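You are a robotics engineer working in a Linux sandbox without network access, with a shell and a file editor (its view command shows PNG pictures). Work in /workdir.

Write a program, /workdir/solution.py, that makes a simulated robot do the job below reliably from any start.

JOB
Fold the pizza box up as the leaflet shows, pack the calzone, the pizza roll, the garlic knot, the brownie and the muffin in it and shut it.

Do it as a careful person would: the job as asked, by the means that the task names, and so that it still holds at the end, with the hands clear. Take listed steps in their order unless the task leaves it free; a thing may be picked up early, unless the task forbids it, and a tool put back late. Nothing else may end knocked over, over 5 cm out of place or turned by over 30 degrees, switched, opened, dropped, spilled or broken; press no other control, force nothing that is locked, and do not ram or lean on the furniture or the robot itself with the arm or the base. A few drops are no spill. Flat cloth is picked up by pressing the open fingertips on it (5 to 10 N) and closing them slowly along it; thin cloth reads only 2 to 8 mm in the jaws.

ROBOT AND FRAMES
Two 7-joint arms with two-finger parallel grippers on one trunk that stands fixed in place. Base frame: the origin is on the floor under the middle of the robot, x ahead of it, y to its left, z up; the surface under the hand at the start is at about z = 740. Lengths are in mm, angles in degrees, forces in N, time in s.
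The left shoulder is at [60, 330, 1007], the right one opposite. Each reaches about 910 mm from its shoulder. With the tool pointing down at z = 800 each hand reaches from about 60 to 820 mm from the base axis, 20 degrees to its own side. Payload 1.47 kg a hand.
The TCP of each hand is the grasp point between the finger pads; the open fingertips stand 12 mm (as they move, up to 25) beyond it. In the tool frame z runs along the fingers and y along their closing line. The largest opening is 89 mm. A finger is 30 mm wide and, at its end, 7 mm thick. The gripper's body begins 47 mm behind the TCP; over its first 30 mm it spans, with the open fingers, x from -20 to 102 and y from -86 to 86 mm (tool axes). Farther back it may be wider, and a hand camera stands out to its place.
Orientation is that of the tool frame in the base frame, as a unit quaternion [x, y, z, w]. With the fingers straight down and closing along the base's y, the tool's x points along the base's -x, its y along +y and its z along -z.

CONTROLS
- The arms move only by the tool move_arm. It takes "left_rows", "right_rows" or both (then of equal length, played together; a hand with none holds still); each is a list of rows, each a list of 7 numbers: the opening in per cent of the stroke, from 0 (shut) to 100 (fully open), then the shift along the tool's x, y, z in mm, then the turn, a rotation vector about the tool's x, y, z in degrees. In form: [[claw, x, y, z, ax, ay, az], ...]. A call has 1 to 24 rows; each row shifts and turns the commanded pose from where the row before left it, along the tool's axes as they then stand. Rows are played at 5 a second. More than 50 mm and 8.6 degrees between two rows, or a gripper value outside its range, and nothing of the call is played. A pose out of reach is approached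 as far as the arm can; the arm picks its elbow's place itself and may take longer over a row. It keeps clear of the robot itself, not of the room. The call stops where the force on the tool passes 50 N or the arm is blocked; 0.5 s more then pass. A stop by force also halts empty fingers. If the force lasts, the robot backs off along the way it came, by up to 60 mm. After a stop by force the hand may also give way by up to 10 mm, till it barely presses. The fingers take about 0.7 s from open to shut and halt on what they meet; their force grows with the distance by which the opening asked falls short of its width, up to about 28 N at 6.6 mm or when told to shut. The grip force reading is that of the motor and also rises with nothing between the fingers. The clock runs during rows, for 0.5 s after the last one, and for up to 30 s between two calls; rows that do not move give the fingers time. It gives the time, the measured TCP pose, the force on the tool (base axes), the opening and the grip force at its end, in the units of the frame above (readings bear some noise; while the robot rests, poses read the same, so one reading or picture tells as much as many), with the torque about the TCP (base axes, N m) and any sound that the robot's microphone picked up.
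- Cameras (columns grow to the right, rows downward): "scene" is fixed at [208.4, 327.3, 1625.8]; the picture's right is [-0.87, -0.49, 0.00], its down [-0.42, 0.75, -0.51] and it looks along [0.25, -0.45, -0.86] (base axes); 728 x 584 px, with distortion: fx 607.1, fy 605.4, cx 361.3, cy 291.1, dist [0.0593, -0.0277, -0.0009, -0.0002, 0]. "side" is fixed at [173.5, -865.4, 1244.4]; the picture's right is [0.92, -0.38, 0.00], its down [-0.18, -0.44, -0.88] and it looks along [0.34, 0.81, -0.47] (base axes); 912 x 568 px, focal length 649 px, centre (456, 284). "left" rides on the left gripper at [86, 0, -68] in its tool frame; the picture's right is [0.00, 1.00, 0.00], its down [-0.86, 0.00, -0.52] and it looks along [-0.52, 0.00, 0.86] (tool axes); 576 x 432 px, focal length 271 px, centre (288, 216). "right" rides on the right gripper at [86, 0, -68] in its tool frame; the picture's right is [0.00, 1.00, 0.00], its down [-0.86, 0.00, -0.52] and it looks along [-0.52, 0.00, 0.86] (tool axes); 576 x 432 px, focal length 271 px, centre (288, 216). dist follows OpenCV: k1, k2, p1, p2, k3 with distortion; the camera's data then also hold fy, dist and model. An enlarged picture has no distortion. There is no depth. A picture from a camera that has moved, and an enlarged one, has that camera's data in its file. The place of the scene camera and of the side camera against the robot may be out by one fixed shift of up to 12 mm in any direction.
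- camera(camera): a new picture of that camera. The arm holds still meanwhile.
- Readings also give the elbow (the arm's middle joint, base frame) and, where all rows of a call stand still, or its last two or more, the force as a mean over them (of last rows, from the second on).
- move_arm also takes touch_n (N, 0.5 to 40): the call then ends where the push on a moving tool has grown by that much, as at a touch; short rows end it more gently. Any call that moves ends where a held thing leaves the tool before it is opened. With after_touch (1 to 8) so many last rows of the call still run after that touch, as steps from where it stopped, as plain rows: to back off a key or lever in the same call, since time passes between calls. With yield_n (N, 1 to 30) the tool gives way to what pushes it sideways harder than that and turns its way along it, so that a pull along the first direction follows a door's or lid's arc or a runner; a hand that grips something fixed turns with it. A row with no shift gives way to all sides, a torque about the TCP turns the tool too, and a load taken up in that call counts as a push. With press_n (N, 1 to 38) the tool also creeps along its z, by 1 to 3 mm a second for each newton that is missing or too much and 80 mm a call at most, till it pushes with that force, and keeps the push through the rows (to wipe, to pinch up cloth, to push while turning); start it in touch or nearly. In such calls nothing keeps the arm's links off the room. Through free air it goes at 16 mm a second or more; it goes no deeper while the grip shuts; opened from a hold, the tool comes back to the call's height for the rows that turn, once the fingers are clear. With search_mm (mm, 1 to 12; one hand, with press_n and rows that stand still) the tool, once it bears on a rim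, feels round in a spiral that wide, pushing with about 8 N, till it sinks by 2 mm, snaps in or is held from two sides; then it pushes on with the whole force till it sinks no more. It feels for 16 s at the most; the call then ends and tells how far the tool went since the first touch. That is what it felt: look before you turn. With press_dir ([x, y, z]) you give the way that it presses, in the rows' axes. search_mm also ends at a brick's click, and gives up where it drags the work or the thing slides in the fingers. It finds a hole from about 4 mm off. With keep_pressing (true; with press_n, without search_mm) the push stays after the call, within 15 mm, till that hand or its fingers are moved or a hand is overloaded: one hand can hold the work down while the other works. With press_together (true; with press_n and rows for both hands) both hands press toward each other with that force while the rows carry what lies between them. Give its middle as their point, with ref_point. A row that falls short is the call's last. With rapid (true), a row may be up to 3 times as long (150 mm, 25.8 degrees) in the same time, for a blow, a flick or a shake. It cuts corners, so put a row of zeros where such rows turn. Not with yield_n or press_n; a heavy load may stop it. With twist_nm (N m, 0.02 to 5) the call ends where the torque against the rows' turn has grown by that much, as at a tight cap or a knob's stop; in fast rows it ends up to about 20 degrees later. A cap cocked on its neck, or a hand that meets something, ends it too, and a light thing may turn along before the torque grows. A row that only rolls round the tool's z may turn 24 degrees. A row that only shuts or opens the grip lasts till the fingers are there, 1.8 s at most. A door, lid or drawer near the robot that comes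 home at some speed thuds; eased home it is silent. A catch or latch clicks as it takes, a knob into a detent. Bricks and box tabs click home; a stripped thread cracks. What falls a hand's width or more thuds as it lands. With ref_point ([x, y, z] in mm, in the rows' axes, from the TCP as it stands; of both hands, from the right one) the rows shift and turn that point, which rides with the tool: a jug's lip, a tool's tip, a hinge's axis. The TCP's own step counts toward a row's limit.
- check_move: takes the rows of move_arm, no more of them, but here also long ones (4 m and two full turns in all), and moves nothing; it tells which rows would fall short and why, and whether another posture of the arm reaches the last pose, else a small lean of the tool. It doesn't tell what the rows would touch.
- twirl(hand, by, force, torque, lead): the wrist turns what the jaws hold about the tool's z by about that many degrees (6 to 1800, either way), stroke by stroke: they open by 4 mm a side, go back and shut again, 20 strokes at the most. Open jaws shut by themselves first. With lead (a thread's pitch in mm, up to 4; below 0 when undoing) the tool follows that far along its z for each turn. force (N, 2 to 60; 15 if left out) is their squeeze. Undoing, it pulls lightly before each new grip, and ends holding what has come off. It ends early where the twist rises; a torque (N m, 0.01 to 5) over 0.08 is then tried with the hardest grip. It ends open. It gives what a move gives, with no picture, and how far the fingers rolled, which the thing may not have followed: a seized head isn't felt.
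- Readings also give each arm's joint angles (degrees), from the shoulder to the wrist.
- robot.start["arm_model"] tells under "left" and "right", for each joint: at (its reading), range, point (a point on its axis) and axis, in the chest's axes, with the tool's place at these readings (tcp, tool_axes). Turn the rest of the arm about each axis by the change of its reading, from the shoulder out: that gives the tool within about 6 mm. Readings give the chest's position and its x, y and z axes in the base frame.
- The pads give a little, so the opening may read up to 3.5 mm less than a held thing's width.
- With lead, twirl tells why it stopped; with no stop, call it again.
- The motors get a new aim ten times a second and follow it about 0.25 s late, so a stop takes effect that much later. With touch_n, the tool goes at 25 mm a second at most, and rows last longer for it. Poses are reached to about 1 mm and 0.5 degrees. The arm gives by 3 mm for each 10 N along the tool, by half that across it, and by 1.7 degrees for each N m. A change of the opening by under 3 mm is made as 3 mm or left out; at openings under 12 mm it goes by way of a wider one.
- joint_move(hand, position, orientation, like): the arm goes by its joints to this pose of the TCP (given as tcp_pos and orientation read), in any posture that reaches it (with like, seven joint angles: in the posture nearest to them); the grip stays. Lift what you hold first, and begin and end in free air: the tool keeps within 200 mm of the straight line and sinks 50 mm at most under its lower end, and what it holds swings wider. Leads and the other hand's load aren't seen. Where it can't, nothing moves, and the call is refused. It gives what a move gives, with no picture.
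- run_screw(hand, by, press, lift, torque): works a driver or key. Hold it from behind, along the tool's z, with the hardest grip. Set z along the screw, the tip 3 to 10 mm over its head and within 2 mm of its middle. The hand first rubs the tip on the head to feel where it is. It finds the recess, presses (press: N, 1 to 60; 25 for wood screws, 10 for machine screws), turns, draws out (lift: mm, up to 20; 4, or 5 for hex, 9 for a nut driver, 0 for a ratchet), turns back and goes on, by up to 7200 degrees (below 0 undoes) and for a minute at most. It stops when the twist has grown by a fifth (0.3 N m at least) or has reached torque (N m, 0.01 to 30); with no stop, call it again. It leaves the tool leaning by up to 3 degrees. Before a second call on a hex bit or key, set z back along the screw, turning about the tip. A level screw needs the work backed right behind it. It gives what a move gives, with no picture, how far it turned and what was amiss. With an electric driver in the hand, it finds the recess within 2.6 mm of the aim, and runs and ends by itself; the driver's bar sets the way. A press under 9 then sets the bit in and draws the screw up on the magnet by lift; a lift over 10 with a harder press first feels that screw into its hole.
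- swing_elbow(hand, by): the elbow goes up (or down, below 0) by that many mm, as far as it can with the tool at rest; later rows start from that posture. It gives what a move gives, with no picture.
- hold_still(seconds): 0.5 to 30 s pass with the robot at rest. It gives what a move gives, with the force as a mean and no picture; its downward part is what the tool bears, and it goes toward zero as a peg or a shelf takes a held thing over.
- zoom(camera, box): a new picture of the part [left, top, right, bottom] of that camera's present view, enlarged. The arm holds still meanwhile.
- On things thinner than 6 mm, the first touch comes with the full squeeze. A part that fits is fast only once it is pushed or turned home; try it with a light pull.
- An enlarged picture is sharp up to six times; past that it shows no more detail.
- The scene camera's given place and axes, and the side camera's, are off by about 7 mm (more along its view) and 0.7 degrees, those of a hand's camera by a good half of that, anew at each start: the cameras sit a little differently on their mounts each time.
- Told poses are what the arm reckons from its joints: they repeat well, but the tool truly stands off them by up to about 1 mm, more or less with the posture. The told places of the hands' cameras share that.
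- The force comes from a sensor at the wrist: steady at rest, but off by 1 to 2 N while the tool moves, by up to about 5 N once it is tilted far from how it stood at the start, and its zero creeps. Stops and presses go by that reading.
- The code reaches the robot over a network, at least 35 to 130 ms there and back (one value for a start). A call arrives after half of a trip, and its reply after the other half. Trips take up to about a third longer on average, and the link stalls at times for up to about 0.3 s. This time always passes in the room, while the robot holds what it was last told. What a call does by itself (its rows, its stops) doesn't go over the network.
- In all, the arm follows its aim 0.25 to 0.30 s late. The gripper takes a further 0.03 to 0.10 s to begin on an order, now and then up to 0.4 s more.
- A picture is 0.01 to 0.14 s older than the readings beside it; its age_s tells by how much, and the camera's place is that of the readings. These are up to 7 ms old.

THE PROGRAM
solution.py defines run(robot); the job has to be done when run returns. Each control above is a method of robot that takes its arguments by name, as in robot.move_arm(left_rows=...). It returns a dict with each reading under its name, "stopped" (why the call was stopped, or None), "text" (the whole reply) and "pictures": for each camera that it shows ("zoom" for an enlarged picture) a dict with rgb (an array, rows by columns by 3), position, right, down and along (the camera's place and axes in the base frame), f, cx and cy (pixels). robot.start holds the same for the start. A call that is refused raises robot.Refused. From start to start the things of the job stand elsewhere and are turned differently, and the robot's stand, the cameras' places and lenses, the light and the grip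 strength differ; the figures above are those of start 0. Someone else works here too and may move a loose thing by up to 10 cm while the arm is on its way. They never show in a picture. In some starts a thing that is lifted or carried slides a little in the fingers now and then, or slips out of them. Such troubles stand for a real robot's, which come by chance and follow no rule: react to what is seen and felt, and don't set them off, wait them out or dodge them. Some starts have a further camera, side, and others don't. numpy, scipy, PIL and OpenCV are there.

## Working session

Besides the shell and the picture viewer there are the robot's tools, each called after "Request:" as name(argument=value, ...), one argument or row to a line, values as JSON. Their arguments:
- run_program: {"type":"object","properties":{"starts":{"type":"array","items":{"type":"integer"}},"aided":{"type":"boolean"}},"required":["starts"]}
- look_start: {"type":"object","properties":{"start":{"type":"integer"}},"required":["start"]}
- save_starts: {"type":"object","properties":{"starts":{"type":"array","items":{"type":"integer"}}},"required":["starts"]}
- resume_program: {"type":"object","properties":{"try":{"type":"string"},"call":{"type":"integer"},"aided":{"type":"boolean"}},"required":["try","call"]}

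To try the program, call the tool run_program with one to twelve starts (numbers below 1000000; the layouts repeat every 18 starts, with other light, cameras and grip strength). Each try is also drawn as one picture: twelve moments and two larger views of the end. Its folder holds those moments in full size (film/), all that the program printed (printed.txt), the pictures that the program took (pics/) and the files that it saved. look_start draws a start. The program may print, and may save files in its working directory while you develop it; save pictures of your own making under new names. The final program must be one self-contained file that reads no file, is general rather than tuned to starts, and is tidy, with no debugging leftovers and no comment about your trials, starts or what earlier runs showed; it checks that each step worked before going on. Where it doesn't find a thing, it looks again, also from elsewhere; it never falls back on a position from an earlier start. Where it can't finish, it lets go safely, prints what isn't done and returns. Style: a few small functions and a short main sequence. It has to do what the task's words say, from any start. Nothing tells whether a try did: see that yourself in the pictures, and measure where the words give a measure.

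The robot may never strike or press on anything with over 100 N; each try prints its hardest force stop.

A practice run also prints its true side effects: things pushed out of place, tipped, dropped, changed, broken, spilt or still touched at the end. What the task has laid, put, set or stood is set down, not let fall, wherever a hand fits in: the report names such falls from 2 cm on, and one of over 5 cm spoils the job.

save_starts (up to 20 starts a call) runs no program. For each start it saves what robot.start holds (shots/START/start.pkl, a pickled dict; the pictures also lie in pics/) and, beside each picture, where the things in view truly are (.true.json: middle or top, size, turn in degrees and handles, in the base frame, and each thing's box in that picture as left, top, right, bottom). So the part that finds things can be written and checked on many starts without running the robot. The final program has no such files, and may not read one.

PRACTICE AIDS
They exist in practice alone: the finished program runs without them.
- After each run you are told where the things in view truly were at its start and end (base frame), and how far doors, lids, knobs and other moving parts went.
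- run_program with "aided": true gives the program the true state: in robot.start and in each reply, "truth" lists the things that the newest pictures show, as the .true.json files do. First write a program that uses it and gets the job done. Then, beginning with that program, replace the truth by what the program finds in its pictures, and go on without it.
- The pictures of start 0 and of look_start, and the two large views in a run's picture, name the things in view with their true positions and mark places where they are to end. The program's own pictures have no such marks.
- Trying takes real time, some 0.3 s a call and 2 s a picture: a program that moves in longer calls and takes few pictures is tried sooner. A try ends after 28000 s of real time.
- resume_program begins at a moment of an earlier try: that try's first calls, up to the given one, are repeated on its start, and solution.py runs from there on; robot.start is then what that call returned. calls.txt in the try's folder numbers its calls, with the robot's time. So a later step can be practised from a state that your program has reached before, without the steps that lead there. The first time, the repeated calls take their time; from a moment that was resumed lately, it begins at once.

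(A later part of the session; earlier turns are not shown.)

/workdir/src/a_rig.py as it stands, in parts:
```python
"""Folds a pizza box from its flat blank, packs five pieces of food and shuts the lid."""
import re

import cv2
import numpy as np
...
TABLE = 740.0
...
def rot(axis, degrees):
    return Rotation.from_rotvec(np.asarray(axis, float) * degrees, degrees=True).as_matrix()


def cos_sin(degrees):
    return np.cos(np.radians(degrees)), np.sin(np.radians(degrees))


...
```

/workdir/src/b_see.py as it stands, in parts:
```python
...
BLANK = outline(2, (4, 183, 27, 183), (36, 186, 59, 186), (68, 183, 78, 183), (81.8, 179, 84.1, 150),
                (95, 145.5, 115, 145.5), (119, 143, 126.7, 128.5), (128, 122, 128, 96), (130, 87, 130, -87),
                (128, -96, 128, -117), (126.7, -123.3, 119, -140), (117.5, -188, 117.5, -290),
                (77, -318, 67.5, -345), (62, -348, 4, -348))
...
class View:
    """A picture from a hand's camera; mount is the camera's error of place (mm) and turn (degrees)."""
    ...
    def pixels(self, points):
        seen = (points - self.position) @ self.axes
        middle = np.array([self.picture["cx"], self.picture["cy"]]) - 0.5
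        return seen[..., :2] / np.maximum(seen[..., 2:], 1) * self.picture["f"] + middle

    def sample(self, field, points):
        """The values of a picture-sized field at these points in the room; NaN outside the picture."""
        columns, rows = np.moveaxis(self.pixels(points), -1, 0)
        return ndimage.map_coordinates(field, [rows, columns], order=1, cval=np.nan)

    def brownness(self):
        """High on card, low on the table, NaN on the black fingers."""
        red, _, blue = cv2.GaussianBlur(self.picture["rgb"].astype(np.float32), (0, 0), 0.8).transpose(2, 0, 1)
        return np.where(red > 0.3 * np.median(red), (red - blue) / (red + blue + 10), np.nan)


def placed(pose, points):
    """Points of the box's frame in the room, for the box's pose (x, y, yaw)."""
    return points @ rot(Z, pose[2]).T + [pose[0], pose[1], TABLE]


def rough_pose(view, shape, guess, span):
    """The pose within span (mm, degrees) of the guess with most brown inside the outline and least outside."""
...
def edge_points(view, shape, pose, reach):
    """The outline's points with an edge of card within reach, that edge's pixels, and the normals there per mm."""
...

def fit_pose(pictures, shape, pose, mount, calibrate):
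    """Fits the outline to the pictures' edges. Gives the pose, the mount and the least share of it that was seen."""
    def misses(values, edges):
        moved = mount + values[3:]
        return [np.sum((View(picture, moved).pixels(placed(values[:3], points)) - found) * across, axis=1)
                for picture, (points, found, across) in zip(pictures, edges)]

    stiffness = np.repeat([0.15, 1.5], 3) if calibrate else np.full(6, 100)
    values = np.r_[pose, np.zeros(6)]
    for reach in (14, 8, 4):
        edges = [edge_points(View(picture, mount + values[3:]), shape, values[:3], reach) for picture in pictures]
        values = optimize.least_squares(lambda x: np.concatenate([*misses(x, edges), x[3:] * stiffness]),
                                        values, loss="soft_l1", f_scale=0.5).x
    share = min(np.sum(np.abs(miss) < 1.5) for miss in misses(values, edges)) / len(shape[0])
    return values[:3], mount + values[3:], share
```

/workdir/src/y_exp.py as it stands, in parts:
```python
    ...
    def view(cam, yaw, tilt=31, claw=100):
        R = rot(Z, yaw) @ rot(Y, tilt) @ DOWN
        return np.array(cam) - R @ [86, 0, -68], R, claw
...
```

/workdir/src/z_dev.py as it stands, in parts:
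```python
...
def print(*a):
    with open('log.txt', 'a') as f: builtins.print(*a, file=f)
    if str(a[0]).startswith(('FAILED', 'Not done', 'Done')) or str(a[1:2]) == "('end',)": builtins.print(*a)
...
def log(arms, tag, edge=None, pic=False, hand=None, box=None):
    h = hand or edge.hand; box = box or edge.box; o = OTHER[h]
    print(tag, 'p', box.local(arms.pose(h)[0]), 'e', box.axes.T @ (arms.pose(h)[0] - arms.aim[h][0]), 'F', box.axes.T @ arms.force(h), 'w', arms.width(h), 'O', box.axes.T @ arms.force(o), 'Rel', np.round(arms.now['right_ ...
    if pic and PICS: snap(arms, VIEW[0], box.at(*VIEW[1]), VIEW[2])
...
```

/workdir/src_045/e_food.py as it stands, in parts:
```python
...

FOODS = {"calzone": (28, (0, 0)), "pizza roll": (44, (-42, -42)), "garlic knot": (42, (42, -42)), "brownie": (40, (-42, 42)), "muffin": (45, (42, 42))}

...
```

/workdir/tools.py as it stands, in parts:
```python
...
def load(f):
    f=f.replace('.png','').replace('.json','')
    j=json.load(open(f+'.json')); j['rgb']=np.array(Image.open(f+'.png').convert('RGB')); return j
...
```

View /workdir/v/a.png

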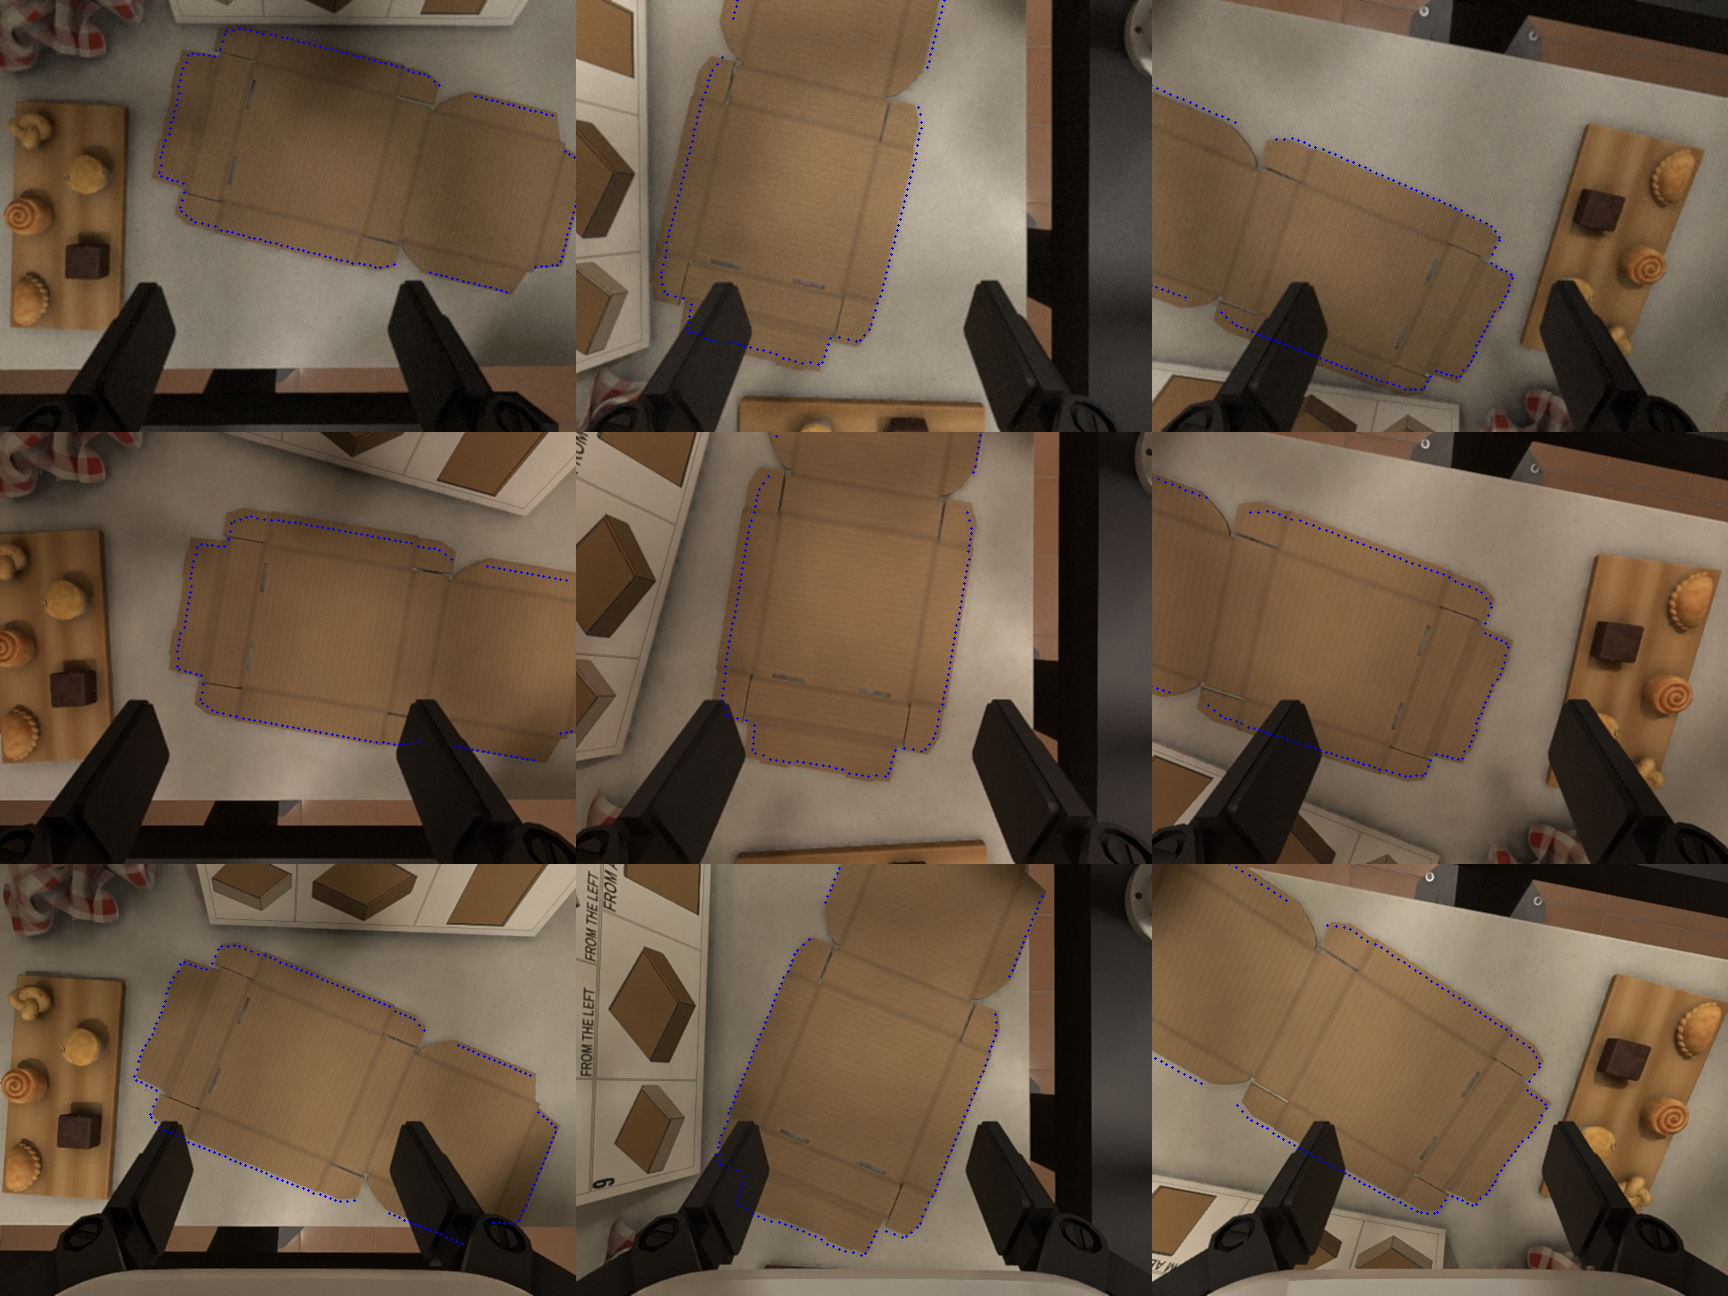

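```bash
cd /workdir; python3 - <<'E'
s=open('src/b_see.py').read()
a=s.index('def fit_pose')
s=s[:a]+'''def fit_pose(pictures, shape, pose, mount, calibrate):
    """Fits the outline to the pictures' edges. Gives the pose, the mount and the least share of it that was seen."""
    def misses(values):
        return [np.sum((View(picture, mount + values[3:]).pixels(placed(values[:3], points)) - found) * across, axis=1)
                for picture, (points, found, across) in zip(pictures, edges)]

    def costs(values):
        return np.r_[reach / 5 * np.arctan(np.concatenate(misses(values)) * 5 / reach), values[3:] * stiffness]

    stiffness = np.array([0.6, 0.6, 0.25, 10, 10, 20]) if calibrate else 100
    values = np.r_[pose, np.zeros(6)]
    for reach in (16, 8, 4):
        edges = [edge_points(View(picture, mount + values[3:]), shape, values[:3], reach) for picture in pictures]
        values = optimize.least_squares(costs, values).x
    share = min(np.sum(np.abs(miss) < 1.5) for miss in misses(values)) / len(shape[0])
    return values[:3], mount + values[3:], share
'''
open('src/b_see.py','w').write(s)
E
cat > t.py <<'E'
import pickle,time
exec(open('src/a_rig.py').read()+open('src/b_see.py').read())
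np.set_printoptions(precision=2,suppress=True,linewidth=200)
for s in (22,26,29,25,39,104):
    V=pickle.load(open(f'runs/048_start{s}/views.pkl','rb')); P=[v['pic'] for v in V[:3]]
    TT={t['name']:t for v in V for t in v['truth']}
    T=TT['pizza box']; d=np.subtract(TT['pizza box inner wall']['centre'],TT['pizza box lid flap']['centre']); tr=np.r_[T['centre'][:2],np.degrees(np.arctan2(-d[0],d[1]))]
    t0=time.time(); m=np.zeros(6)
    g=rough_pose(View(P[0],m),BLANK,np.array([430,-135,0.]),(150,45)); t1=time.time()
    p,m,sh=fit_pose(P,BLANK,g,m,True)
    print(s,'fit',p-tr,'mount',m,round(sh,2),round(t1-t0,1),round(time.time()-t1,1), *[fit_pose([pic],BLANK,g,m,False)[0]-tr for pic in P])
    print('     two',*[fit_pose([P[i] for i in idx],BLANK,g,np.zeros(6),True)[0]-tr for idx in ((0,1),(0,2))])
    pickle.dump(m,open(f'runs/048_start{s}/mount.pkl','wb'))
E
python3 t.py
```

```text
22 fit [ 1.09  0.48 -0.22] mount [-0.84 -0.91 11.72  0.01 -0.04 -0.01] 0.37 1.8 0.1 [ 1.    0.34 -0.22] [ 1.42  0.34 -0.18] [ 1.01  0.71 -0.15]
     two [ 1.33  0.43 -0.23] [ 0.95  0.42 -0.22]
26 fit [-0.11  0.13  0.32] mount [ 2.78 -2.58 10.43 -0.08  0.27 -0.02] 0.65 1.5 0.1 [-0.35 -0.71  0.23] [ 0.19 -0.01  0.47] [-0.22  0.77  0.44]
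     two [ 0.08 -0.87  0.28] [-0.24  0.07  0.26]
29 fit [-1.11  0.21 -0.08] mount [-3.83 -1.65 12.78  0.01  0.    0.01] 0.68 1.1 0.1 [-1.15  0.27 -0.05] [-1.36 -0.51 -0.09] [-1.03  0.36 -0.09]
     two [-1.65  0.02 -0.06] [-1.09  0.3  -0.06]
25 fit [0.06 0.91 0.23] mount [ 1.44  2.45 17.31  0.01  0.04 -0.01] 0.62 1.2 0.1 [-0.02  0.83  0.2 ] [ 0.01 -0.27  0.27] [0.06 1.36 0.31]
     two [-0.54  0.23  0.21] [-0.01  1.04  0.22]
39 fit [-0.17 -0.88  0.04] mount [-0.04  0.9   9.46 -0.15 -0.25 -0.  ] 0.66 1.0 0.1 [-0.23 -0.78  0.06] [-0.14 -1.21  0.02] [-0.12 -0.68  0.04]
     two [-0.38 -1.27  0.03] [-0.16 -0.74  0.06]
104 fit [-0.38  0.38  0.01] mount [-2.02  3.79  0.7  -0.06 -0.09 -0.01] 0.66 1.3 0.1 [-0.78 -0.41  0.02] [-0.33  0.25  0.02] [-0.35  0.57 -0.06]
     two [-0.17 -0.46  0.03] [-0.43  0.21  0.  ]
```

```bash
cd /workdir; cat > t.py <<'E'
import pickle,time
exec(open('src/a_rig.py').read()+open('src/b_see.py').read())
np.set_printoptions(precision=3,suppress=True,linewidth=200)
rows=[]
for s in (22,26,29,25,39,104):
    V=pickle.load(open(f'runs/048_start{s}/views.pkl','rb')); m=pickle.load(open(f'runs/048_start{s}/mount.pkl','rb'))
    v=View(V[4]['pic'],m); TT={t['name']:t for w in V[:5] for t in w['truth']}
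    gx,gy=np.meshgrid(np.arange(250,600),np.arange(70,300)); P=np.dstack([gx,gy,np.full(gx.shape,770)])
    im=np.nan_to_num(np.dstack([v.sample(v.picture['rgb'][...,c].astype(float),P) for c in range(3)]))
    L=np.log(cv2.GaussianBlur(im,(0,0),1.0)+4)
    a=L[...,0]-L[...,1]; b=L[...,1]-L[...,2]; l=L.mean(2)
    c=np.array(TT['bread board']['centre'][:2],int)-[250,70]; sl=np.s_[c[1]-15:c[1]+15,c[0]-50:c[0]+50]
    a0,b0,l0=[np.median(x[sl]) for x in (a,b,l)]
    print(s,a0.round(2),b0.round(2),l0.round(2),[np.array([np.median(x[int(t['centre'][1])-70-9:int(t['centre'][1])-70+9,int(t['centre'][0])-250-12:int(t['centre'][0])-250+12])-x0 for x,x0 in ((a,a0),(b,b0),(l,l0))]).round(2) for t in [TT[n] for n in ('calzone','pizza roll','garlic knot','brownie','muffin')]])
    g=lambda x:np.repeat(np.clip(x,0,255)[...,None],3,2)
    G=np.sqrt(sum(ndimage.gaussian_gradient_magnitude(L[...,k],1.0)**2 for k in range(3)))
    rows.append(np.hstack([im*1.3,g(128+(a-a0)*700),g(128+(b-b0)*400),g(128+(l-l0)*200),g(G*2000)]))
cv2.imwrite('v/a.png',np.clip(np.vstack(rows),0,255).astype(np.uint8)[...,::-1])
E
python3 t.py
```

```text
22 0.28 0.37 4.55 [array([0.09, 0.16, 0.13]), array([ 0.16,  0.14, -0.08]), array([-0.01,  0.15,  0.06]), array([-0.05, -0.27, -0.44]), array([0.01, 0.21, 0.16])]
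26 0.3 0.43 4.48 [array([0.08, 0.15, 0.16]), array([ 0.16,  0.14, -0.04]), array([-0.01,  0.15,  0.12]), array([-0.05, -0.28, -0.46]), array([0. , 0.2, 0.2])]
29 0.3 0.43 4.66 [array([0.08, 0.16, 0.07]), array([ 0.16,  0.14, -0.1 ]), array([ 0.01,  0.16, -0.16]), array([-0.04, -0.27, -0.5 ]), array([0.  , 0.22, 0.11])]
25 0.35 0.46 4.4 [array([0.08, 0.15, 0.19]), array([ 0.16,  0.15, -0.06]), array([-0.02,  0.14,  0.08]), array([-0.04, -0.28, -0.45]), array([-0.  ,  0.21,  0.18])]
39 0.32 0.39 4.7 [array([0.08, 0.15, 0.16]), array([ 0.16,  0.14, -0.06]), array([-0.  ,  0.15,  0.01]), array([-0.04, -0.27, -0.46]), array([0.  , 0.2 , 0.18])]
104 0.31 0.45 4.57 [array([-0.11, -0.18, -0.87]), array([ 0.17,  0.15, -0.06]), array([-0.01,  0.14,  0.08]), array([-0.05, -0.27, -0.44]), array([0.01, 0.21, 0.17])]
```

View /workdir/v/a.png

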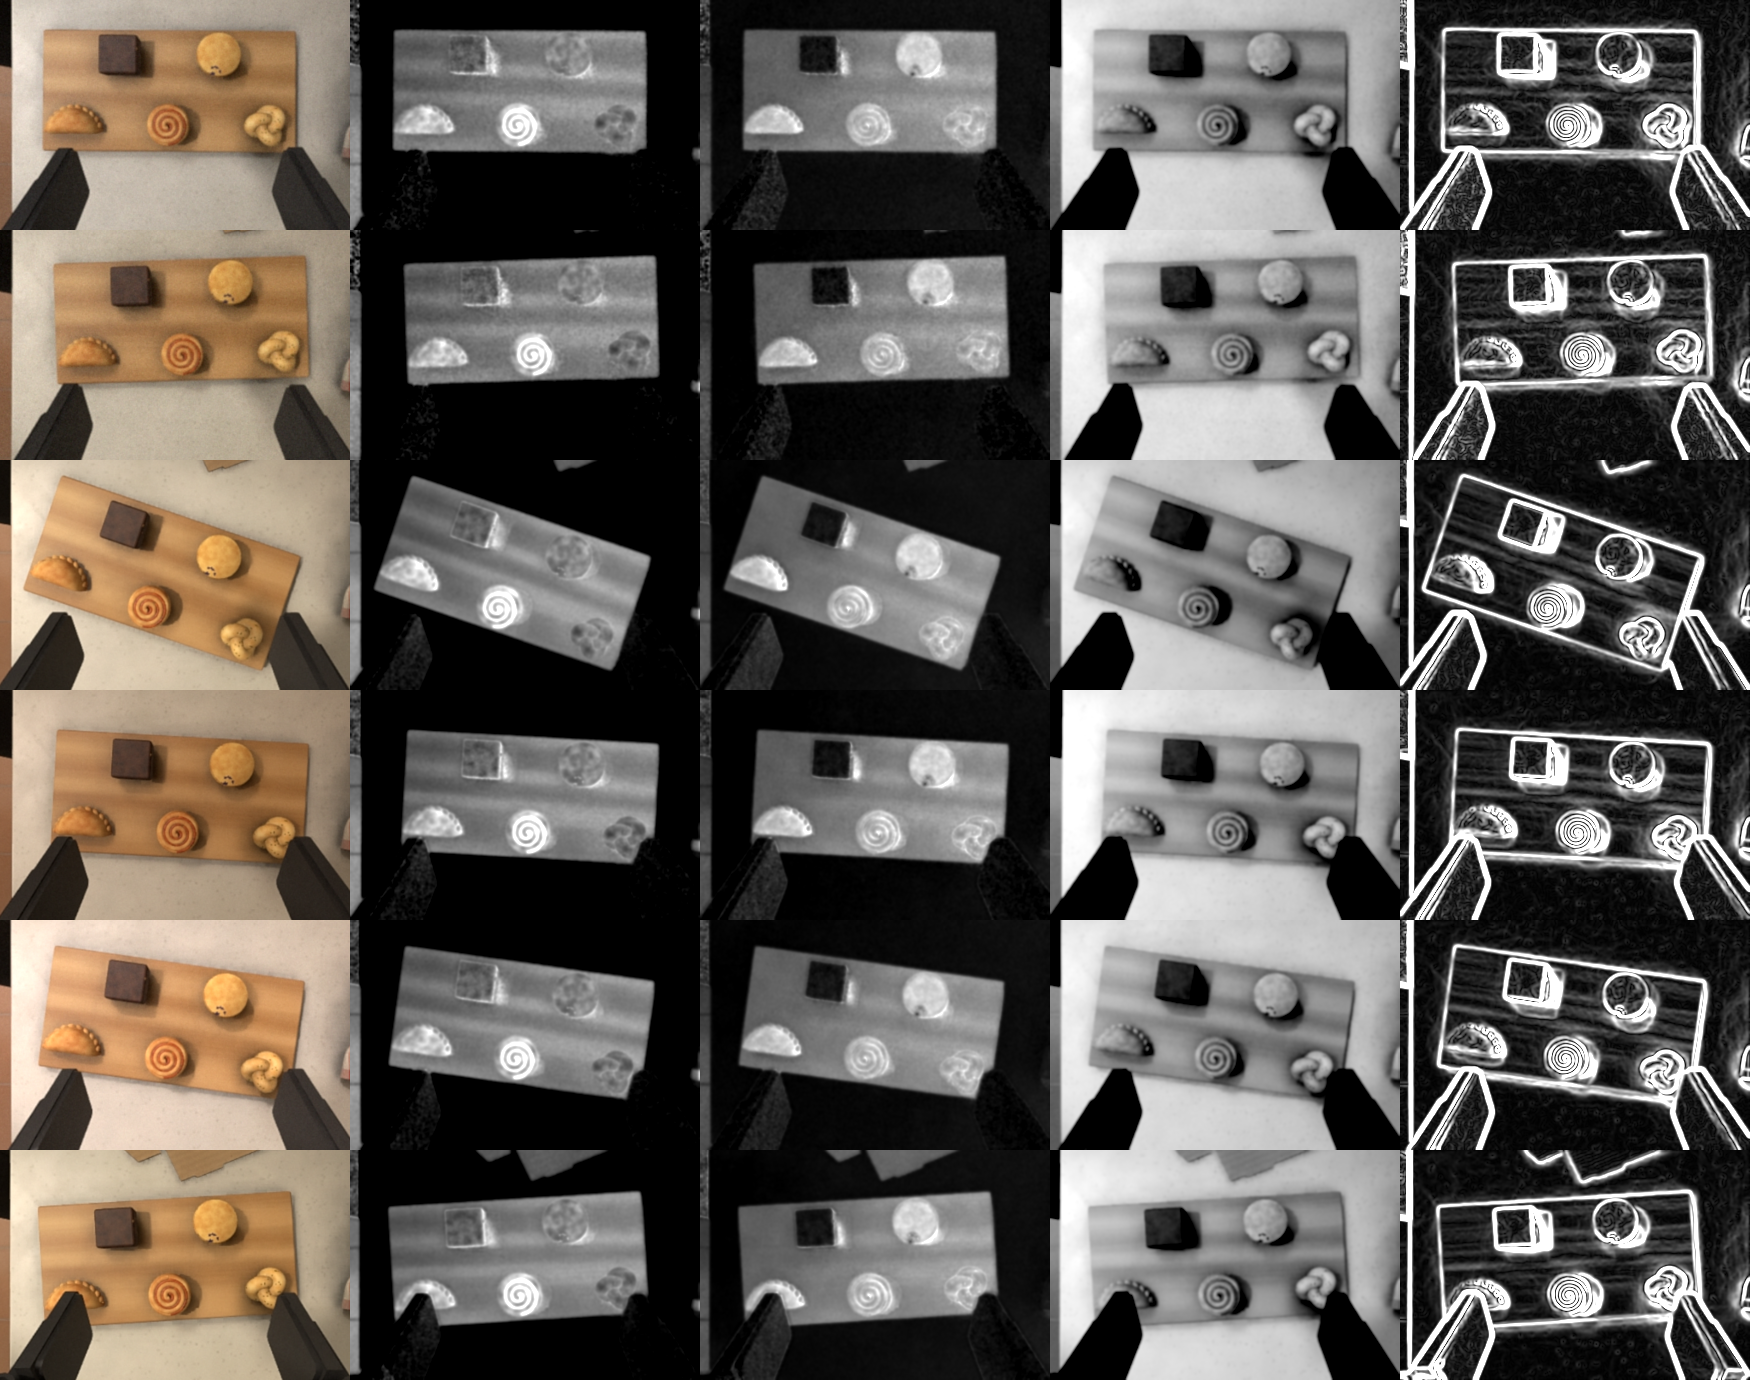

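```bash
cd /workdir; cat > t.py <<'E'
import pickle,time,json
exec(open('src/a_rig.py').read()+open('src/b_see.py').read())
np.set_printoptions(precision=2,suppress=True,linewidth=220)
names=('calzone','pizza roll','garlic knot','brownie','muffin')
def cases():
    for s in (22,26,29,25,39,104):
        V=pickle.load(open(f'runs/048_start{s}/views.pkl','rb')); m=pickle.load(open(f'runs/048_start{s}/mount.pkl','rb'))
        yield s,View(V[5]['pic'],m),{t['name']:t for t in V[5]['truth']}
    for s in range(18):
        d=pickle.load(open(f'shots/{s}/start.pkl','rb')); T={t['name']:t for t in json.load(open(f'shots/{s}/pics/000_left.true.json'))['things']}
        yield s,View(d['pictures']['left'],np.array([0,0,8,0,0,0.])),T
R=[]
for s,v,TT in cases():
    gx,gy=np.meshgrid(np.arange(250,620),np.arange(-20,340)); P=np.dstack([gx,gy,np.full(gx.shape,768)])
    L=np.log(cv2.GaussianBlur(v.picture['rgb'].astype(np.float32),(0,0),1.0)+4)
    F=np.dstack([v.sample(c,P) for c in (L[...,0]-L[...,1],L[...,1]-L[...,2],L[...,1])])
    f=F[np.isfinite(F[...,0])]; f=f[f[:,2]>np.percentile(f[:,2],40)]; ref=np.median(f[f[:,0]+f[:,1]<np.percentile(f[:,0]+f[:,1],5)+0.15],0)
    out=[]
    for n in names+('bread board',):
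        if n not in TT: out.append(np.full(4,np.nan)); continue
        c=TT[n]['centre']; m=np.hypot(gx-c[0],gy-c[1])<(11 if n in('calzone','bread board') else 14)
        out.append(np.r_[np.median(F[m],0)-ref,F[m][:,2].std()])
    R.append(out); print(s,ref,*out)
print(np.nanmedian(R,0))
E
python3 t.py
```

```text
22 [0.06 0.08 4.97] [ 0.31  0.44 -0.24  0.11] [ 0.37  0.42 -0.4   0.15] [ 0.21  0.43 -0.2   0.21] [ 0.17  0.01 -0.88  0.04] [ 0.23  0.49 -0.14  0.09] [ 0.21  0.28 -0.23  0.05]
26 [0.07 0.12 4.95] [ 0.31  0.45 -0.24  0.12] [ 0.39  0.44 -0.46  0.14] [ 0.21  0.43 -0.19  0.18] [ 0.17  0.01 -0.93  0.03] [ 0.23  0.5  -0.15  0.08] [ 0.21  0.29 -0.27  0.04]
29 [0.08 0.14 4.93] [ 0.31  0.46 -0.21  0.09] [ 0.36  0.43 -0.37  0.15] [ 0.2   0.45 -0.17  0.23] [ 0.18  0.02 -0.92  0.03] [ 0.22  0.51 -0.14  0.08] [ 0.2   0.28 -0.22  0.06]
25 [0.11 0.16 4.86] [ 0.31  0.45 -0.22  0.11] [ 0.38  0.44 -0.45  0.16] [ 0.21  0.45 -0.21  0.22] [ 0.19  0.03 -0.92  0.03] [ 0.24  0.51 -0.16  0.1 ] [ 0.22  0.29 -0.27  0.05]
39 [0.1  0.1  4.96] [ 0.31  0.45 -0.21  0.12] [ 0.38  0.43 -0.42  0.15] [ 0.2   0.44 -0.15  0.21] [ 0.16  0.02 -0.87  0.03] [ 0.22  0.5  -0.13  0.09] [ 0.2   0.28 -0.24  0.04]
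104 [0.08 0.16 4.95] [ 0.31  0.45 -0.23  0.11] [ 0.38  0.43 -0.42  0.15] [ 0.21  0.43 -0.19  0.2 ] [ 0.17  0.02 -0.89  0.03] [ 0.23  0.5  -0.14  0.09] [ 0.21  0.28 -0.25  0.04]
0 [0.05 0.11 4.76] [nan nan nan nan] [ 0.4   0.44 -0.36  0.15] [ 0.2   0.42 -0.07  0.17] [ 0.22  0.05 -0.96  0.04] [ 0.23  0.49 -0.03  0.08] [ 0.22  0.3  -0.2   0.05]
1 [0.04 0.15 4.72] [0.24 0.41 0.02 0.11] [ 0.35  0.42 -0.23  0.17] [ 0.2   0.42 -0.02  0.17] [ 0.22  0.08 -0.99  0.27] [ 0.24  0.5  -0.09  0.12] [nan nan nan nan]
2 [0.03 0.12 4.94] [nan nan nan nan] [ 0.38  0.43 -0.34  0.13] [ 0.2   0.42 -0.11  0.14] [ 0.21  0.04 -0.94  0.04] [ 0.22  0.49 -0.05  0.07] [nan nan nan nan]
3 [0.07 0.13 4.87] [nan nan nan nan] [ 0.38  0.43 -0.49  0.15] [ 0.22  0.46 -0.51  0.14] [nan nan nan nan] [ 0.24  0.49 -0.17  0.12] [ 0.19  0.26 -0.14  0.06]
4 [0.06 0.14 4.84] [ 0.28  0.43 -0.04  0.1 ] [ 0.37  0.44 -0.33  0.14] [ 0.2   0.41 -0.15  0.13] [ 0.28  0.11 -1.15  0.06] [ 0.24  0.5  -0.22  0.06] [ 0.22  0.33 -0.35  0.06]
5 [0.03 0.12 5.  ] [nan nan nan nan] [nan nan nan nan] [ 0.2  0.4 -0.1  0.2] [nan nan nan nan] [0.21 0.48 0.01 0.06] [nan nan nan nan]
6 [0.07 0.12 4.92] [nan nan nan nan] [ 0.37  0.43 -0.35  0.17] [ 0.21  0.42 -0.14  0.17] [ 0.2   0.04 -0.96  0.05] [ 0.22  0.5  -0.06  0.04] [ 0.22  0.31 -0.25  0.06]
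7 [0.07 0.17 4.75] [nan nan nan nan] [ 0.36  0.43 -0.21  0.12] [ 0.21  0.4  -0.06  0.14] [ 0.23  0.07 -0.98  0.05] [0.23 0.49 0.01 0.05] [ 0.22  0.32 -0.16  0.06]
8 [0.05 0.11 4.79] [nan nan nan nan] [ 0.38  0.43 -0.31  0.16] [ 0.21  0.43 -0.23  0.21] [ 0.23  0.07 -1.04  0.05] [ 0.24  0.48 -0.08  0.11] [ 0.21  0.29 -0.22  0.05]
9 [0.1  0.17 4.75] [nan nan nan nan] [nan nan nan nan] [ 0.21  0.43 -0.14  0.19] [nan nan nan nan] [ 0.23  0.5  -0.07  0.1 ] [nan nan nan nan]
10 [0.03 0.06 5.04] [ 0.29  0.45 -0.09  0.08] [ 0.38  0.43 -0.32  0.14] [ 0.21  0.43 -0.24  0.12] [ 0.25  0.09 -1.14  0.04] [ 0.22  0.5  -0.08  0.05] [ 0.22  0.31 -0.27  0.05]
11 [0.06 0.09 4.67] [ 0.3   0.45 -0.07  0.08] [ 0.41  0.45 -0.32  0.12] [ 0.21  0.42 -0.06  0.2 ] [ 0.25  0.07 -1.    0.05] [ 0.24  0.49 -0.08  0.07] [ 0.21  0.31 -0.17  0.06]
12 [0.02 0.1  4.84] [ 0.29  0.42 -0.02  0.12] [ 0.36  0.43 -0.27  0.15] [ 0.21  0.41 -0.12  0.14] [ 0.24  0.07 -1.09  0.14] [ 0.24  0.49 -0.08  0.05] [ 0.22  0.31 -0.3   0.05]
13 [0.06 0.15 5.11] [nan nan nan nan] [ 0.39  0.45 -0.41  0.17] [ 0.19  0.43 -0.15  0.23] [ 0.19  0.03 -0.85  0.07] [ 0.22  0.5  -0.13  0.12] [ 0.2   0.3  -0.17  0.06]
14 [0.09 0.11 4.93] [ 0.28  0.45 -0.04  0.14] [ 0.38  0.45 -0.32  0.08] [ 0.2   0.43 -0.09  0.13] [ 0.27  0.09 -1.11  0.05] [ 0.22  0.49 -0.06  0.04] [nan nan nan nan]
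15 [0.1 0.1 4.7] [nan nan nan nan] [ 0.38  0.43 -0.3   0.15] [ 0.2   0.41 -0.08  0.15] [ 0.2   0.03 -0.88  0.04] [ 0.23  0.49 -0.03  0.05] [ 0.21  0.29 -0.16  0.05]
16 [0.08 0.15 4.85] [nan nan nan nan] [nan nan nan nan] [ 0.2   0.41 -0.19  0.2 ] [nan nan nan nan] [ 0.23  0.48 -0.09  0.1 ] [nan nan nan nan]
17 [0.06 0.12 4.96] [nan nan nan nan] [ 0.35  0.42 -0.26  0.15] [ 0.2   0.42 -0.12  0.13] [ 0.22  0.05 -0.9   0.06] [ 0.23  0.49 -0.08  0.07] [ 0.21  0.3  -0.19  0.05]
[[ 0.3   0.45 -0.15  0.11]
 [ 0.38  0.43 -0.34  0.15]
 [ 0.2   0.42 -0.14  0.18]
 [ 0.22  0.05 -0.95  0.05]
 [ 0.23  0.49 -0.08  0.08]
 [ 0.21  0.29 -0.23  0.05]]
```

```bash
cd /workdir; cat > src/e_a_foodsee.py <<'E'
E
rm src/e_a_foodsee.py; python3 - <<'E'
s=open('src/b_see.py').read()
s=s.replace('''    def brownness(self):''','''    def tints(self, points):
        """log(red / green) and log(green / blue) at these points, which do not change with the light's strength."""
        logs = np.log(cv2.GaussianBlur(self.picture["rgb"].astype(np.float32), (0, 0), 1.0) + 4)
        return np.stack([self.sample(logs[..., i] - logs[..., i + 1], points) for i in (0, 1)], -1)

    def brownness(self):''')
open('src/b_see.py','w').write(s)
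open('src/c_food.py','w').write('''

# ---------------------------------------------------------------- seeing the food

Food = namedtuple("Food", "name width tint shape")
Sighting = namedtuple("Sighting", "score place yaw")
ARC = np.column_stack(cos_sin(np.arange(0, 361, 15)))
HALF_MOON, SQUARE, ROUND = ARC[:13] * [29, -29] + [0, 14.5], ARC[3::6] * 29, ARC * 22
FOODS = [Food("calzone", 28, (0.30, 0.45), HALF_MOON), Food("pizza roll", 44, (0.38, 0.43), ROUND),
         Food("garlic knot", 42, (0.205, 0.425), ROUND), Food("brownie", 40, (0.2, 0.04), SQUARE),
         Food("muffin", 45, (0.23, 0.495), ROUND)]


def stencil(shape, yaw):
    """A filter that takes the mean inside the turned shape less half the mean in a band round it."""
    inside = np.zeros((81, 81), np.uint8)
    cv2.fillPoly(inside, [np.round((shape @ rot(Z, yaw)[:2, :2].T + 40) * 16).astype(np.int32)], 1, shift=4)
    band = (ndimage.distance_transform_edt(1 - inside) <= 6) - inside.astype(float)
    return inside / inside.sum() - 0.5 * band / band.sum()


def spot_foods(view, grey, middle, span, level):
    """The foods seen within span of the middle, by name; level is the height of their waists over the table."""
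    grid = np.stack(np.meshgrid(*[np.arange(m - s, m + s) for m, s in zip(middle, span)], TABLE + level), -1)[:, :, 0]
    tints, scores, yaws = view.tints(grid) - grey, {}, {}
    for food in FOODS:
        likeness = np.nan_to_num(np.exp(-np.sum((tints - food.tint) ** 2, axis=2) / (2 * 0.06 ** 2)))
        turns = np.arange(0, 1 if food.shape is ROUND else 90 if food.shape is SQUARE else 360, 5)
        fits = np.array([cv2.filter2D(likeness, -1, stencil(food.shape, yaw), borderType=cv2.BORDER_CONSTANT)
                         for yaw in turns])
        scores[food.name], yaws[food.name] = fits.max(axis=0), turns[fits.argmax(axis=0)]
    seen = {}
    while scores:
        name = max(scores, key=lambda n: scores[n].max())
        score = scores.pop(name)
        at = np.unravel_index(score.argmax(), score.shape)
        if score[at] > 0.3:
            seen[name] = Sighting(score[at], grid[at][:2], yaws[name][at])
            for other in scores.values():
                other[np.linalg.norm(grid - grid[at], axis=2) < 28] = 0
    return seen
''')
s=open('src/a_rig.py').read()
s=s.replace("import re\n","import re\nfrom collections import namedtuple\n")
open('src/a_rig.py','w').write(s)
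E
git mv 2>/dev/null; mv src/c_food.py src/b_spot.py; ls src
cat > t.py <<'E'
import pickle,time,json
exec(open('src/a_rig.py').read()+open('src/b_see.py').read()+open('src/b_spot.py').read())
np.set_printoptions(precision=0,suppress=True,linewidth=220)
for s in (22,26,29,25,39,104):
    V=pickle.load(open(f'runs/048_start{s}/views.pkl','rb')); m=pickle.load(open(f'runs/048_start{s}/mount.pkl','rb'))
    T=[t for t in V[0]['truth'] if t['name']=='pizza box'][0]; tr=np.r_[T['centre'][:2],T['yaw']%360-180]
    grey=np.nanmedian(View(V[0]['pic'],m).tints(placed(tr,BLANK[0]+15*BLANK[1])),axis=0)
    TT={}
    for k,w in enumerate(V):
        TT.update({t['name']:t for t in w['truth']})
        if k not in (0,2,3,5,6,8): continue
        t0=time.time(); seen=spot_foods(View(w['pic'],m),grey,(435,160),(190,170),24)
        print(s,k,'%.1f'%(time.time()-t0),*['%s %.2f %s%s |'%(f.name[-4:],seen[f.name].score,seen[f.name].place-TT[f.name]['centre'][:2],'' if f.shape is ROUND else ' %d'%((seen[f.name].yaw-TT[f.name]['yaw']+45)%(90 if f.shape is SQUARE else 360)-45)) if f.name in seen else '---- |' for f in FOODS])
E
python3 t.py
```

```text
a_rig.py
b_see.py
b_spot.py
c_fold.py
d_lid.py
e_food.py
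f_shut.py
y_exp.py
z_dev.py
22 0 1.4 zone 0.61 [-1. -2.] 94 | roll 0.44 [ 2. -3.] | knot 0.48 [-1. -6.] | ---- | ffin 0.71 [2. 2.] |
22 2 1.2 zone 0.61 [ 0. -3.] 89 | roll 0.43 [ 3. -4.] | knot 0.36 [-7.  1.] | ---- | ---- |
22 3 1.2 zone 0.31 [182. -58.] 94 | roll 0.44 [ 3. -3.] | knot 0.47 [-4. -2.] | wnie 0.66 [-3. -2.] -1 | ffin 0.75 [ 2. -2.] |
22 5 1.1 zone 0.61 [7. 2.] 94 | roll 0.47 [1. 0.] | knot 0.54 [-3.  0.] | wnie 0.54 [-4. -4.] -1 | ffin 0.74 [ 0. -2.] |
22 6 1.2 zone 0.69 [ 3. -4.] 89 | roll 0.43 [ 1. -1.] | knot 0.55 [-2.  0.] | wnie 0.60 [-2. -2.] -16 | ffin 0.72 [ 2. -3.] |
22 8 1.1 zone 0.61 [ 8. -5.] 89 | roll 0.33 [ 2. -1.] | knot 0.47 [  4. -11.] | wnie 0.40 [-5. -4.] -1 | ffin 0.74 [ 1. -3.] |
26 0 1.2 zone 0.60 [-3. -5.] 92 | roll 0.41 [-1. -4.] | knot 0.46 [-5. -4.] | ---- | ffin 0.66 [-1.  2.] |
26 2 1.2 zone 0.61 [-4. -3.] 92 | roll 0.36 [ 0. -4.] | knot 0.34 [-13.   1.] | ---- | ---- |
26 3 1.8 zone 0.34 [20.  1.] 182 | roll 0.38 [ 1. -2.] | knot 0.39 [-22. -13.] | wnie 0.65 [-1.  0.] -13 | ffin 0.72 [1. 1.] |
26 5 1.6 zone 0.61 [5. 2.] 87 | roll 0.45 [1. 1.] | knot 0.52 [3. 2.] | wnie 0.51 [-2. -1.] 2 | ffin 0.72 [2. 0.] |
26 6 1.4 zone 0.69 [ 1. -2.] 87 | roll 0.41 [0. 1.] | knot 0.57 [-3.  3.] | wnie 0.56 [ 0. -1.] -18 | ffin 0.69 [3. 0.] |
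26 8 1.1 zone 0.62 [ 7. -2.] 82 | roll 0.33 [1. 2.] | knot 0.53 [-3.  3.] | wnie 0.42 [-4. -2.] 2 | ffin 0.72 [1. 1.] |
29 0 1.2 zone 0.56 [-4. -4.] 96 | ---- | knot 0.33 [ 20. -54.] | wnie 0.31 [-2.  0.] 1 | ffin 0.71 [1. 3.] |
29 2 1.0 zone 0.59 [-4. -3.] 91 | roll 0.36 [ 1. -2.] | knot 0.51 [-1. -6.] | ---- | ffin 0.65 [2. 4.] |
29 3 1.3 zone 0.34 [90. 35.] -34 | ---- | knot 0.48 [-3. -4.] | wnie 0.69 [-3. -2.] 1 | ffin 0.71 [2. 0.] |
29 5 1.2 zone 0.57 [8. 2.] 96 | roll 0.44 [ 1. -1.] | knot 0.49 [ 3. -1.] | wnie 0.62 [-3. -4.] 1 | ffin 0.69 [ 0. -2.] |
29 6 1.5 zone 0.61 [ 4. -2.] 91 | roll 0.36 [ 0. -2.] | knot 0.49 [  6. -11.] | wnie 0.63 [-2.  1.] 1 | ffin 0.67 [ 2. -1.] |
29 8 1.2 zone 0.52 [ 8. -2.] 86 | ---- | knot 0.35 [-24. -10.] | wnie 0.35 [-5. -1.] 1 | ffin 0.66 [ 0. -1.] |
25 0 1.2 zone 0.59 [-3. -2.] 97 | ---- | knot 0.38 [ 10. -56.] | ---- | ffin 0.67 [0. 3.] |
25 2 1.1 zone 0.59 [-4. -1.] 92 | roll 0.35 [ 0. -2.] | knot 0.38 [-10.   2.] | ---- | ---- |
25 3 1.1 zone 0.37 [186. -48.] 97 | ---- | knot 0.49 [-5. -2.] | wnie 0.67 [-1. -1.] 12 | ffin 0.61 [ 2. -2.] |
25 5 1.1 zone 0.60 [6. 1.] 92 | roll 0.39 [1. 0.] | knot 0.49 [5. 2.] | wnie 0.56 [-2. -2.] -3 | ffin 0.70 [ 2. -2.] |
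25 6 1.2 zone 0.63 [ 2. -3.] 87 | roll 0.33 [ 0. -1.] | knot 0.50 [-4.  3.] | wnie 0.50 [ 0. -1.] 12 | ffin 0.67 [ 3. -2.] |
25 8 1.1 zone 0.53 [ 6. -4.] 77 | ---- | knot 0.39 [  2. -23.] | wnie 0.45 [-3. -4.] -3 | ffin 0.67 [ 3. -3.] |
39 0 1.2 zone 0.58 [-3. -4.] 92 | roll 0.41 [-1. -4.] | knot 0.45 [-4. -9.] | ---- | ffin 0.72 [0. 2.] |
39 2 1.0 zone 0.61 [-4. -2.] 92 | roll 0.38 [ 2. -4.] | knot 0.57 [ 0. -8.] | ---- | ffin 0.49 [-1.  5.] |
39 3 1.1 zone 0.34 [188. -33.] 92 | roll 0.38 [ 3. -4.] | knot 0.57 [-2. -4.] | wnie 0.68 [-1.  0.] 12 | ffin 0.72 [ 2. -1.] |
39 5 1.0 zone 0.63 [7. 2.] 92 | roll 0.44 [2. 0.] | knot 0.53 [3. 1.] | wnie 0.53 [-1. -3.] 7 | ffin 0.73 [ 2. -2.] |
39 6 1.2 zone 0.68 [ 4. -1.] 92 | roll 0.40 [1. 0.] | knot 0.56 [-2.  0.] | wnie 0.57 [0. 0.] 12 | ffin 0.71 [ 3. -1.] |
39 8 1.1 zone 0.61 [10. -1.] 92 | roll 0.33 [2. 0.] | knot 0.31 [  8. -13.] | wnie 0.46 [-2. -2.] 7 | ffin 0.73 [ 2. -1.] |
104 0 1.1 zone 0.60 [-3. -1.] 89 | roll 0.38 [-1. -2.] | knot 0.47 [-3. -5.] | ---- | ffin 0.74 [0. 3.] |
104 2 1.0 zone 0.62 [-3.  1.] 89 | roll 0.39 [ 1. -1.] | knot 0.47 [-4. -1.] | ---- | ffin 0.50 [-1.  7.] |
104 3 1.0 zone 0.35 [21.  0.] 209 | roll 0.33 [ 2. -2.] | knot 0.46 [-5.  0.] | wnie 0.69 [-1. -1.] -11 | ffin 0.72 [2. 0.] |
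104 5 1.0 zone 0.61 [5. 1.] 89 | roll 0.42 [1. 1.] | knot 0.51 [3. 0.] | wnie 0.51 [-3. -3.] 4 | ffin 0.72 [ 1. -1.] |
104 6 1.1 zone 0.68 [ 2. -2.] 89 | roll 0.35 [0. 0.] | knot 0.53 [-3.  2.] | wnie 0.62 [-1. -1.] -16 | ffin 0.69 [2. 0.] |
104 8 1.0 zone 0.57 [ 3. -2.] 69 | ---- | knot 0.43 [  6. -11.] | wnie 0.39 [-3. -4.] 4 | ffin 0.73 [ 2. -1.] |
```

```bash
cd /workdir; cat > t.py <<'E'
import pickle,time,json
exec(open('src/a_rig.py').read()+open('src/b_see.py').read()+open('src/b_spot.py').read())
rows=[]
for s,k in ((25,8),(29,8),(26,6),(22,3),(104,0)):
    V=pickle.load(open(f'runs/048_start{s}/views.pkl','rb')); m=pickle.load(open(f'runs/048_start{s}/mount.pkl','rb'))
    T=[t for t in V[0]['truth'] if t['name']=='pizza box'][0]; tr=np.r_[T['centre'][:2],T['yaw']%360-180]
    grey=np.nanmedian(View(V[0]['pic'],m).tints(placed(tr,BLANK[0]+15*BLANK[1])),axis=0)
    v=View(V[k]['pic'],m)
    gx,gy=np.meshgrid(np.arange(250,600),np.arange(40,300)); P=np.dstack([gx,gy,np.full(gx.shape,764)])
    im=np.nan_to_num(np.dstack([v.sample(v.picture['rgb'][...,c].astype(float),P) for c in range(3)]))
    t=np.nan_to_num(v.tints(P)-grey); a,b=t[...,0],t[...,1]
    g=lambda x:np.repeat(np.clip(x*255,0,255)[...,None],3,2)
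    cm=lambda x,lo,hi:cv2.applyColorMap(np.clip((x-lo)/(hi-lo)*255,0,255).astype(np.uint8),cv2.COLORMAP_JET)[...,::-1]
    rows.append(np.hstack([im*1.3,cm(a,0,.5),cm(b,0.1,.6),g((b-.33)/.08),g(np.minimum((a-.06)/.06,(.2-b)/.08))]))
cv2.imwrite('v/a.png',np.clip(np.vstack(rows),0,255).astype(np.uint8)[...,::-1])
E
python3 t.py
```

```text
(no output)
```

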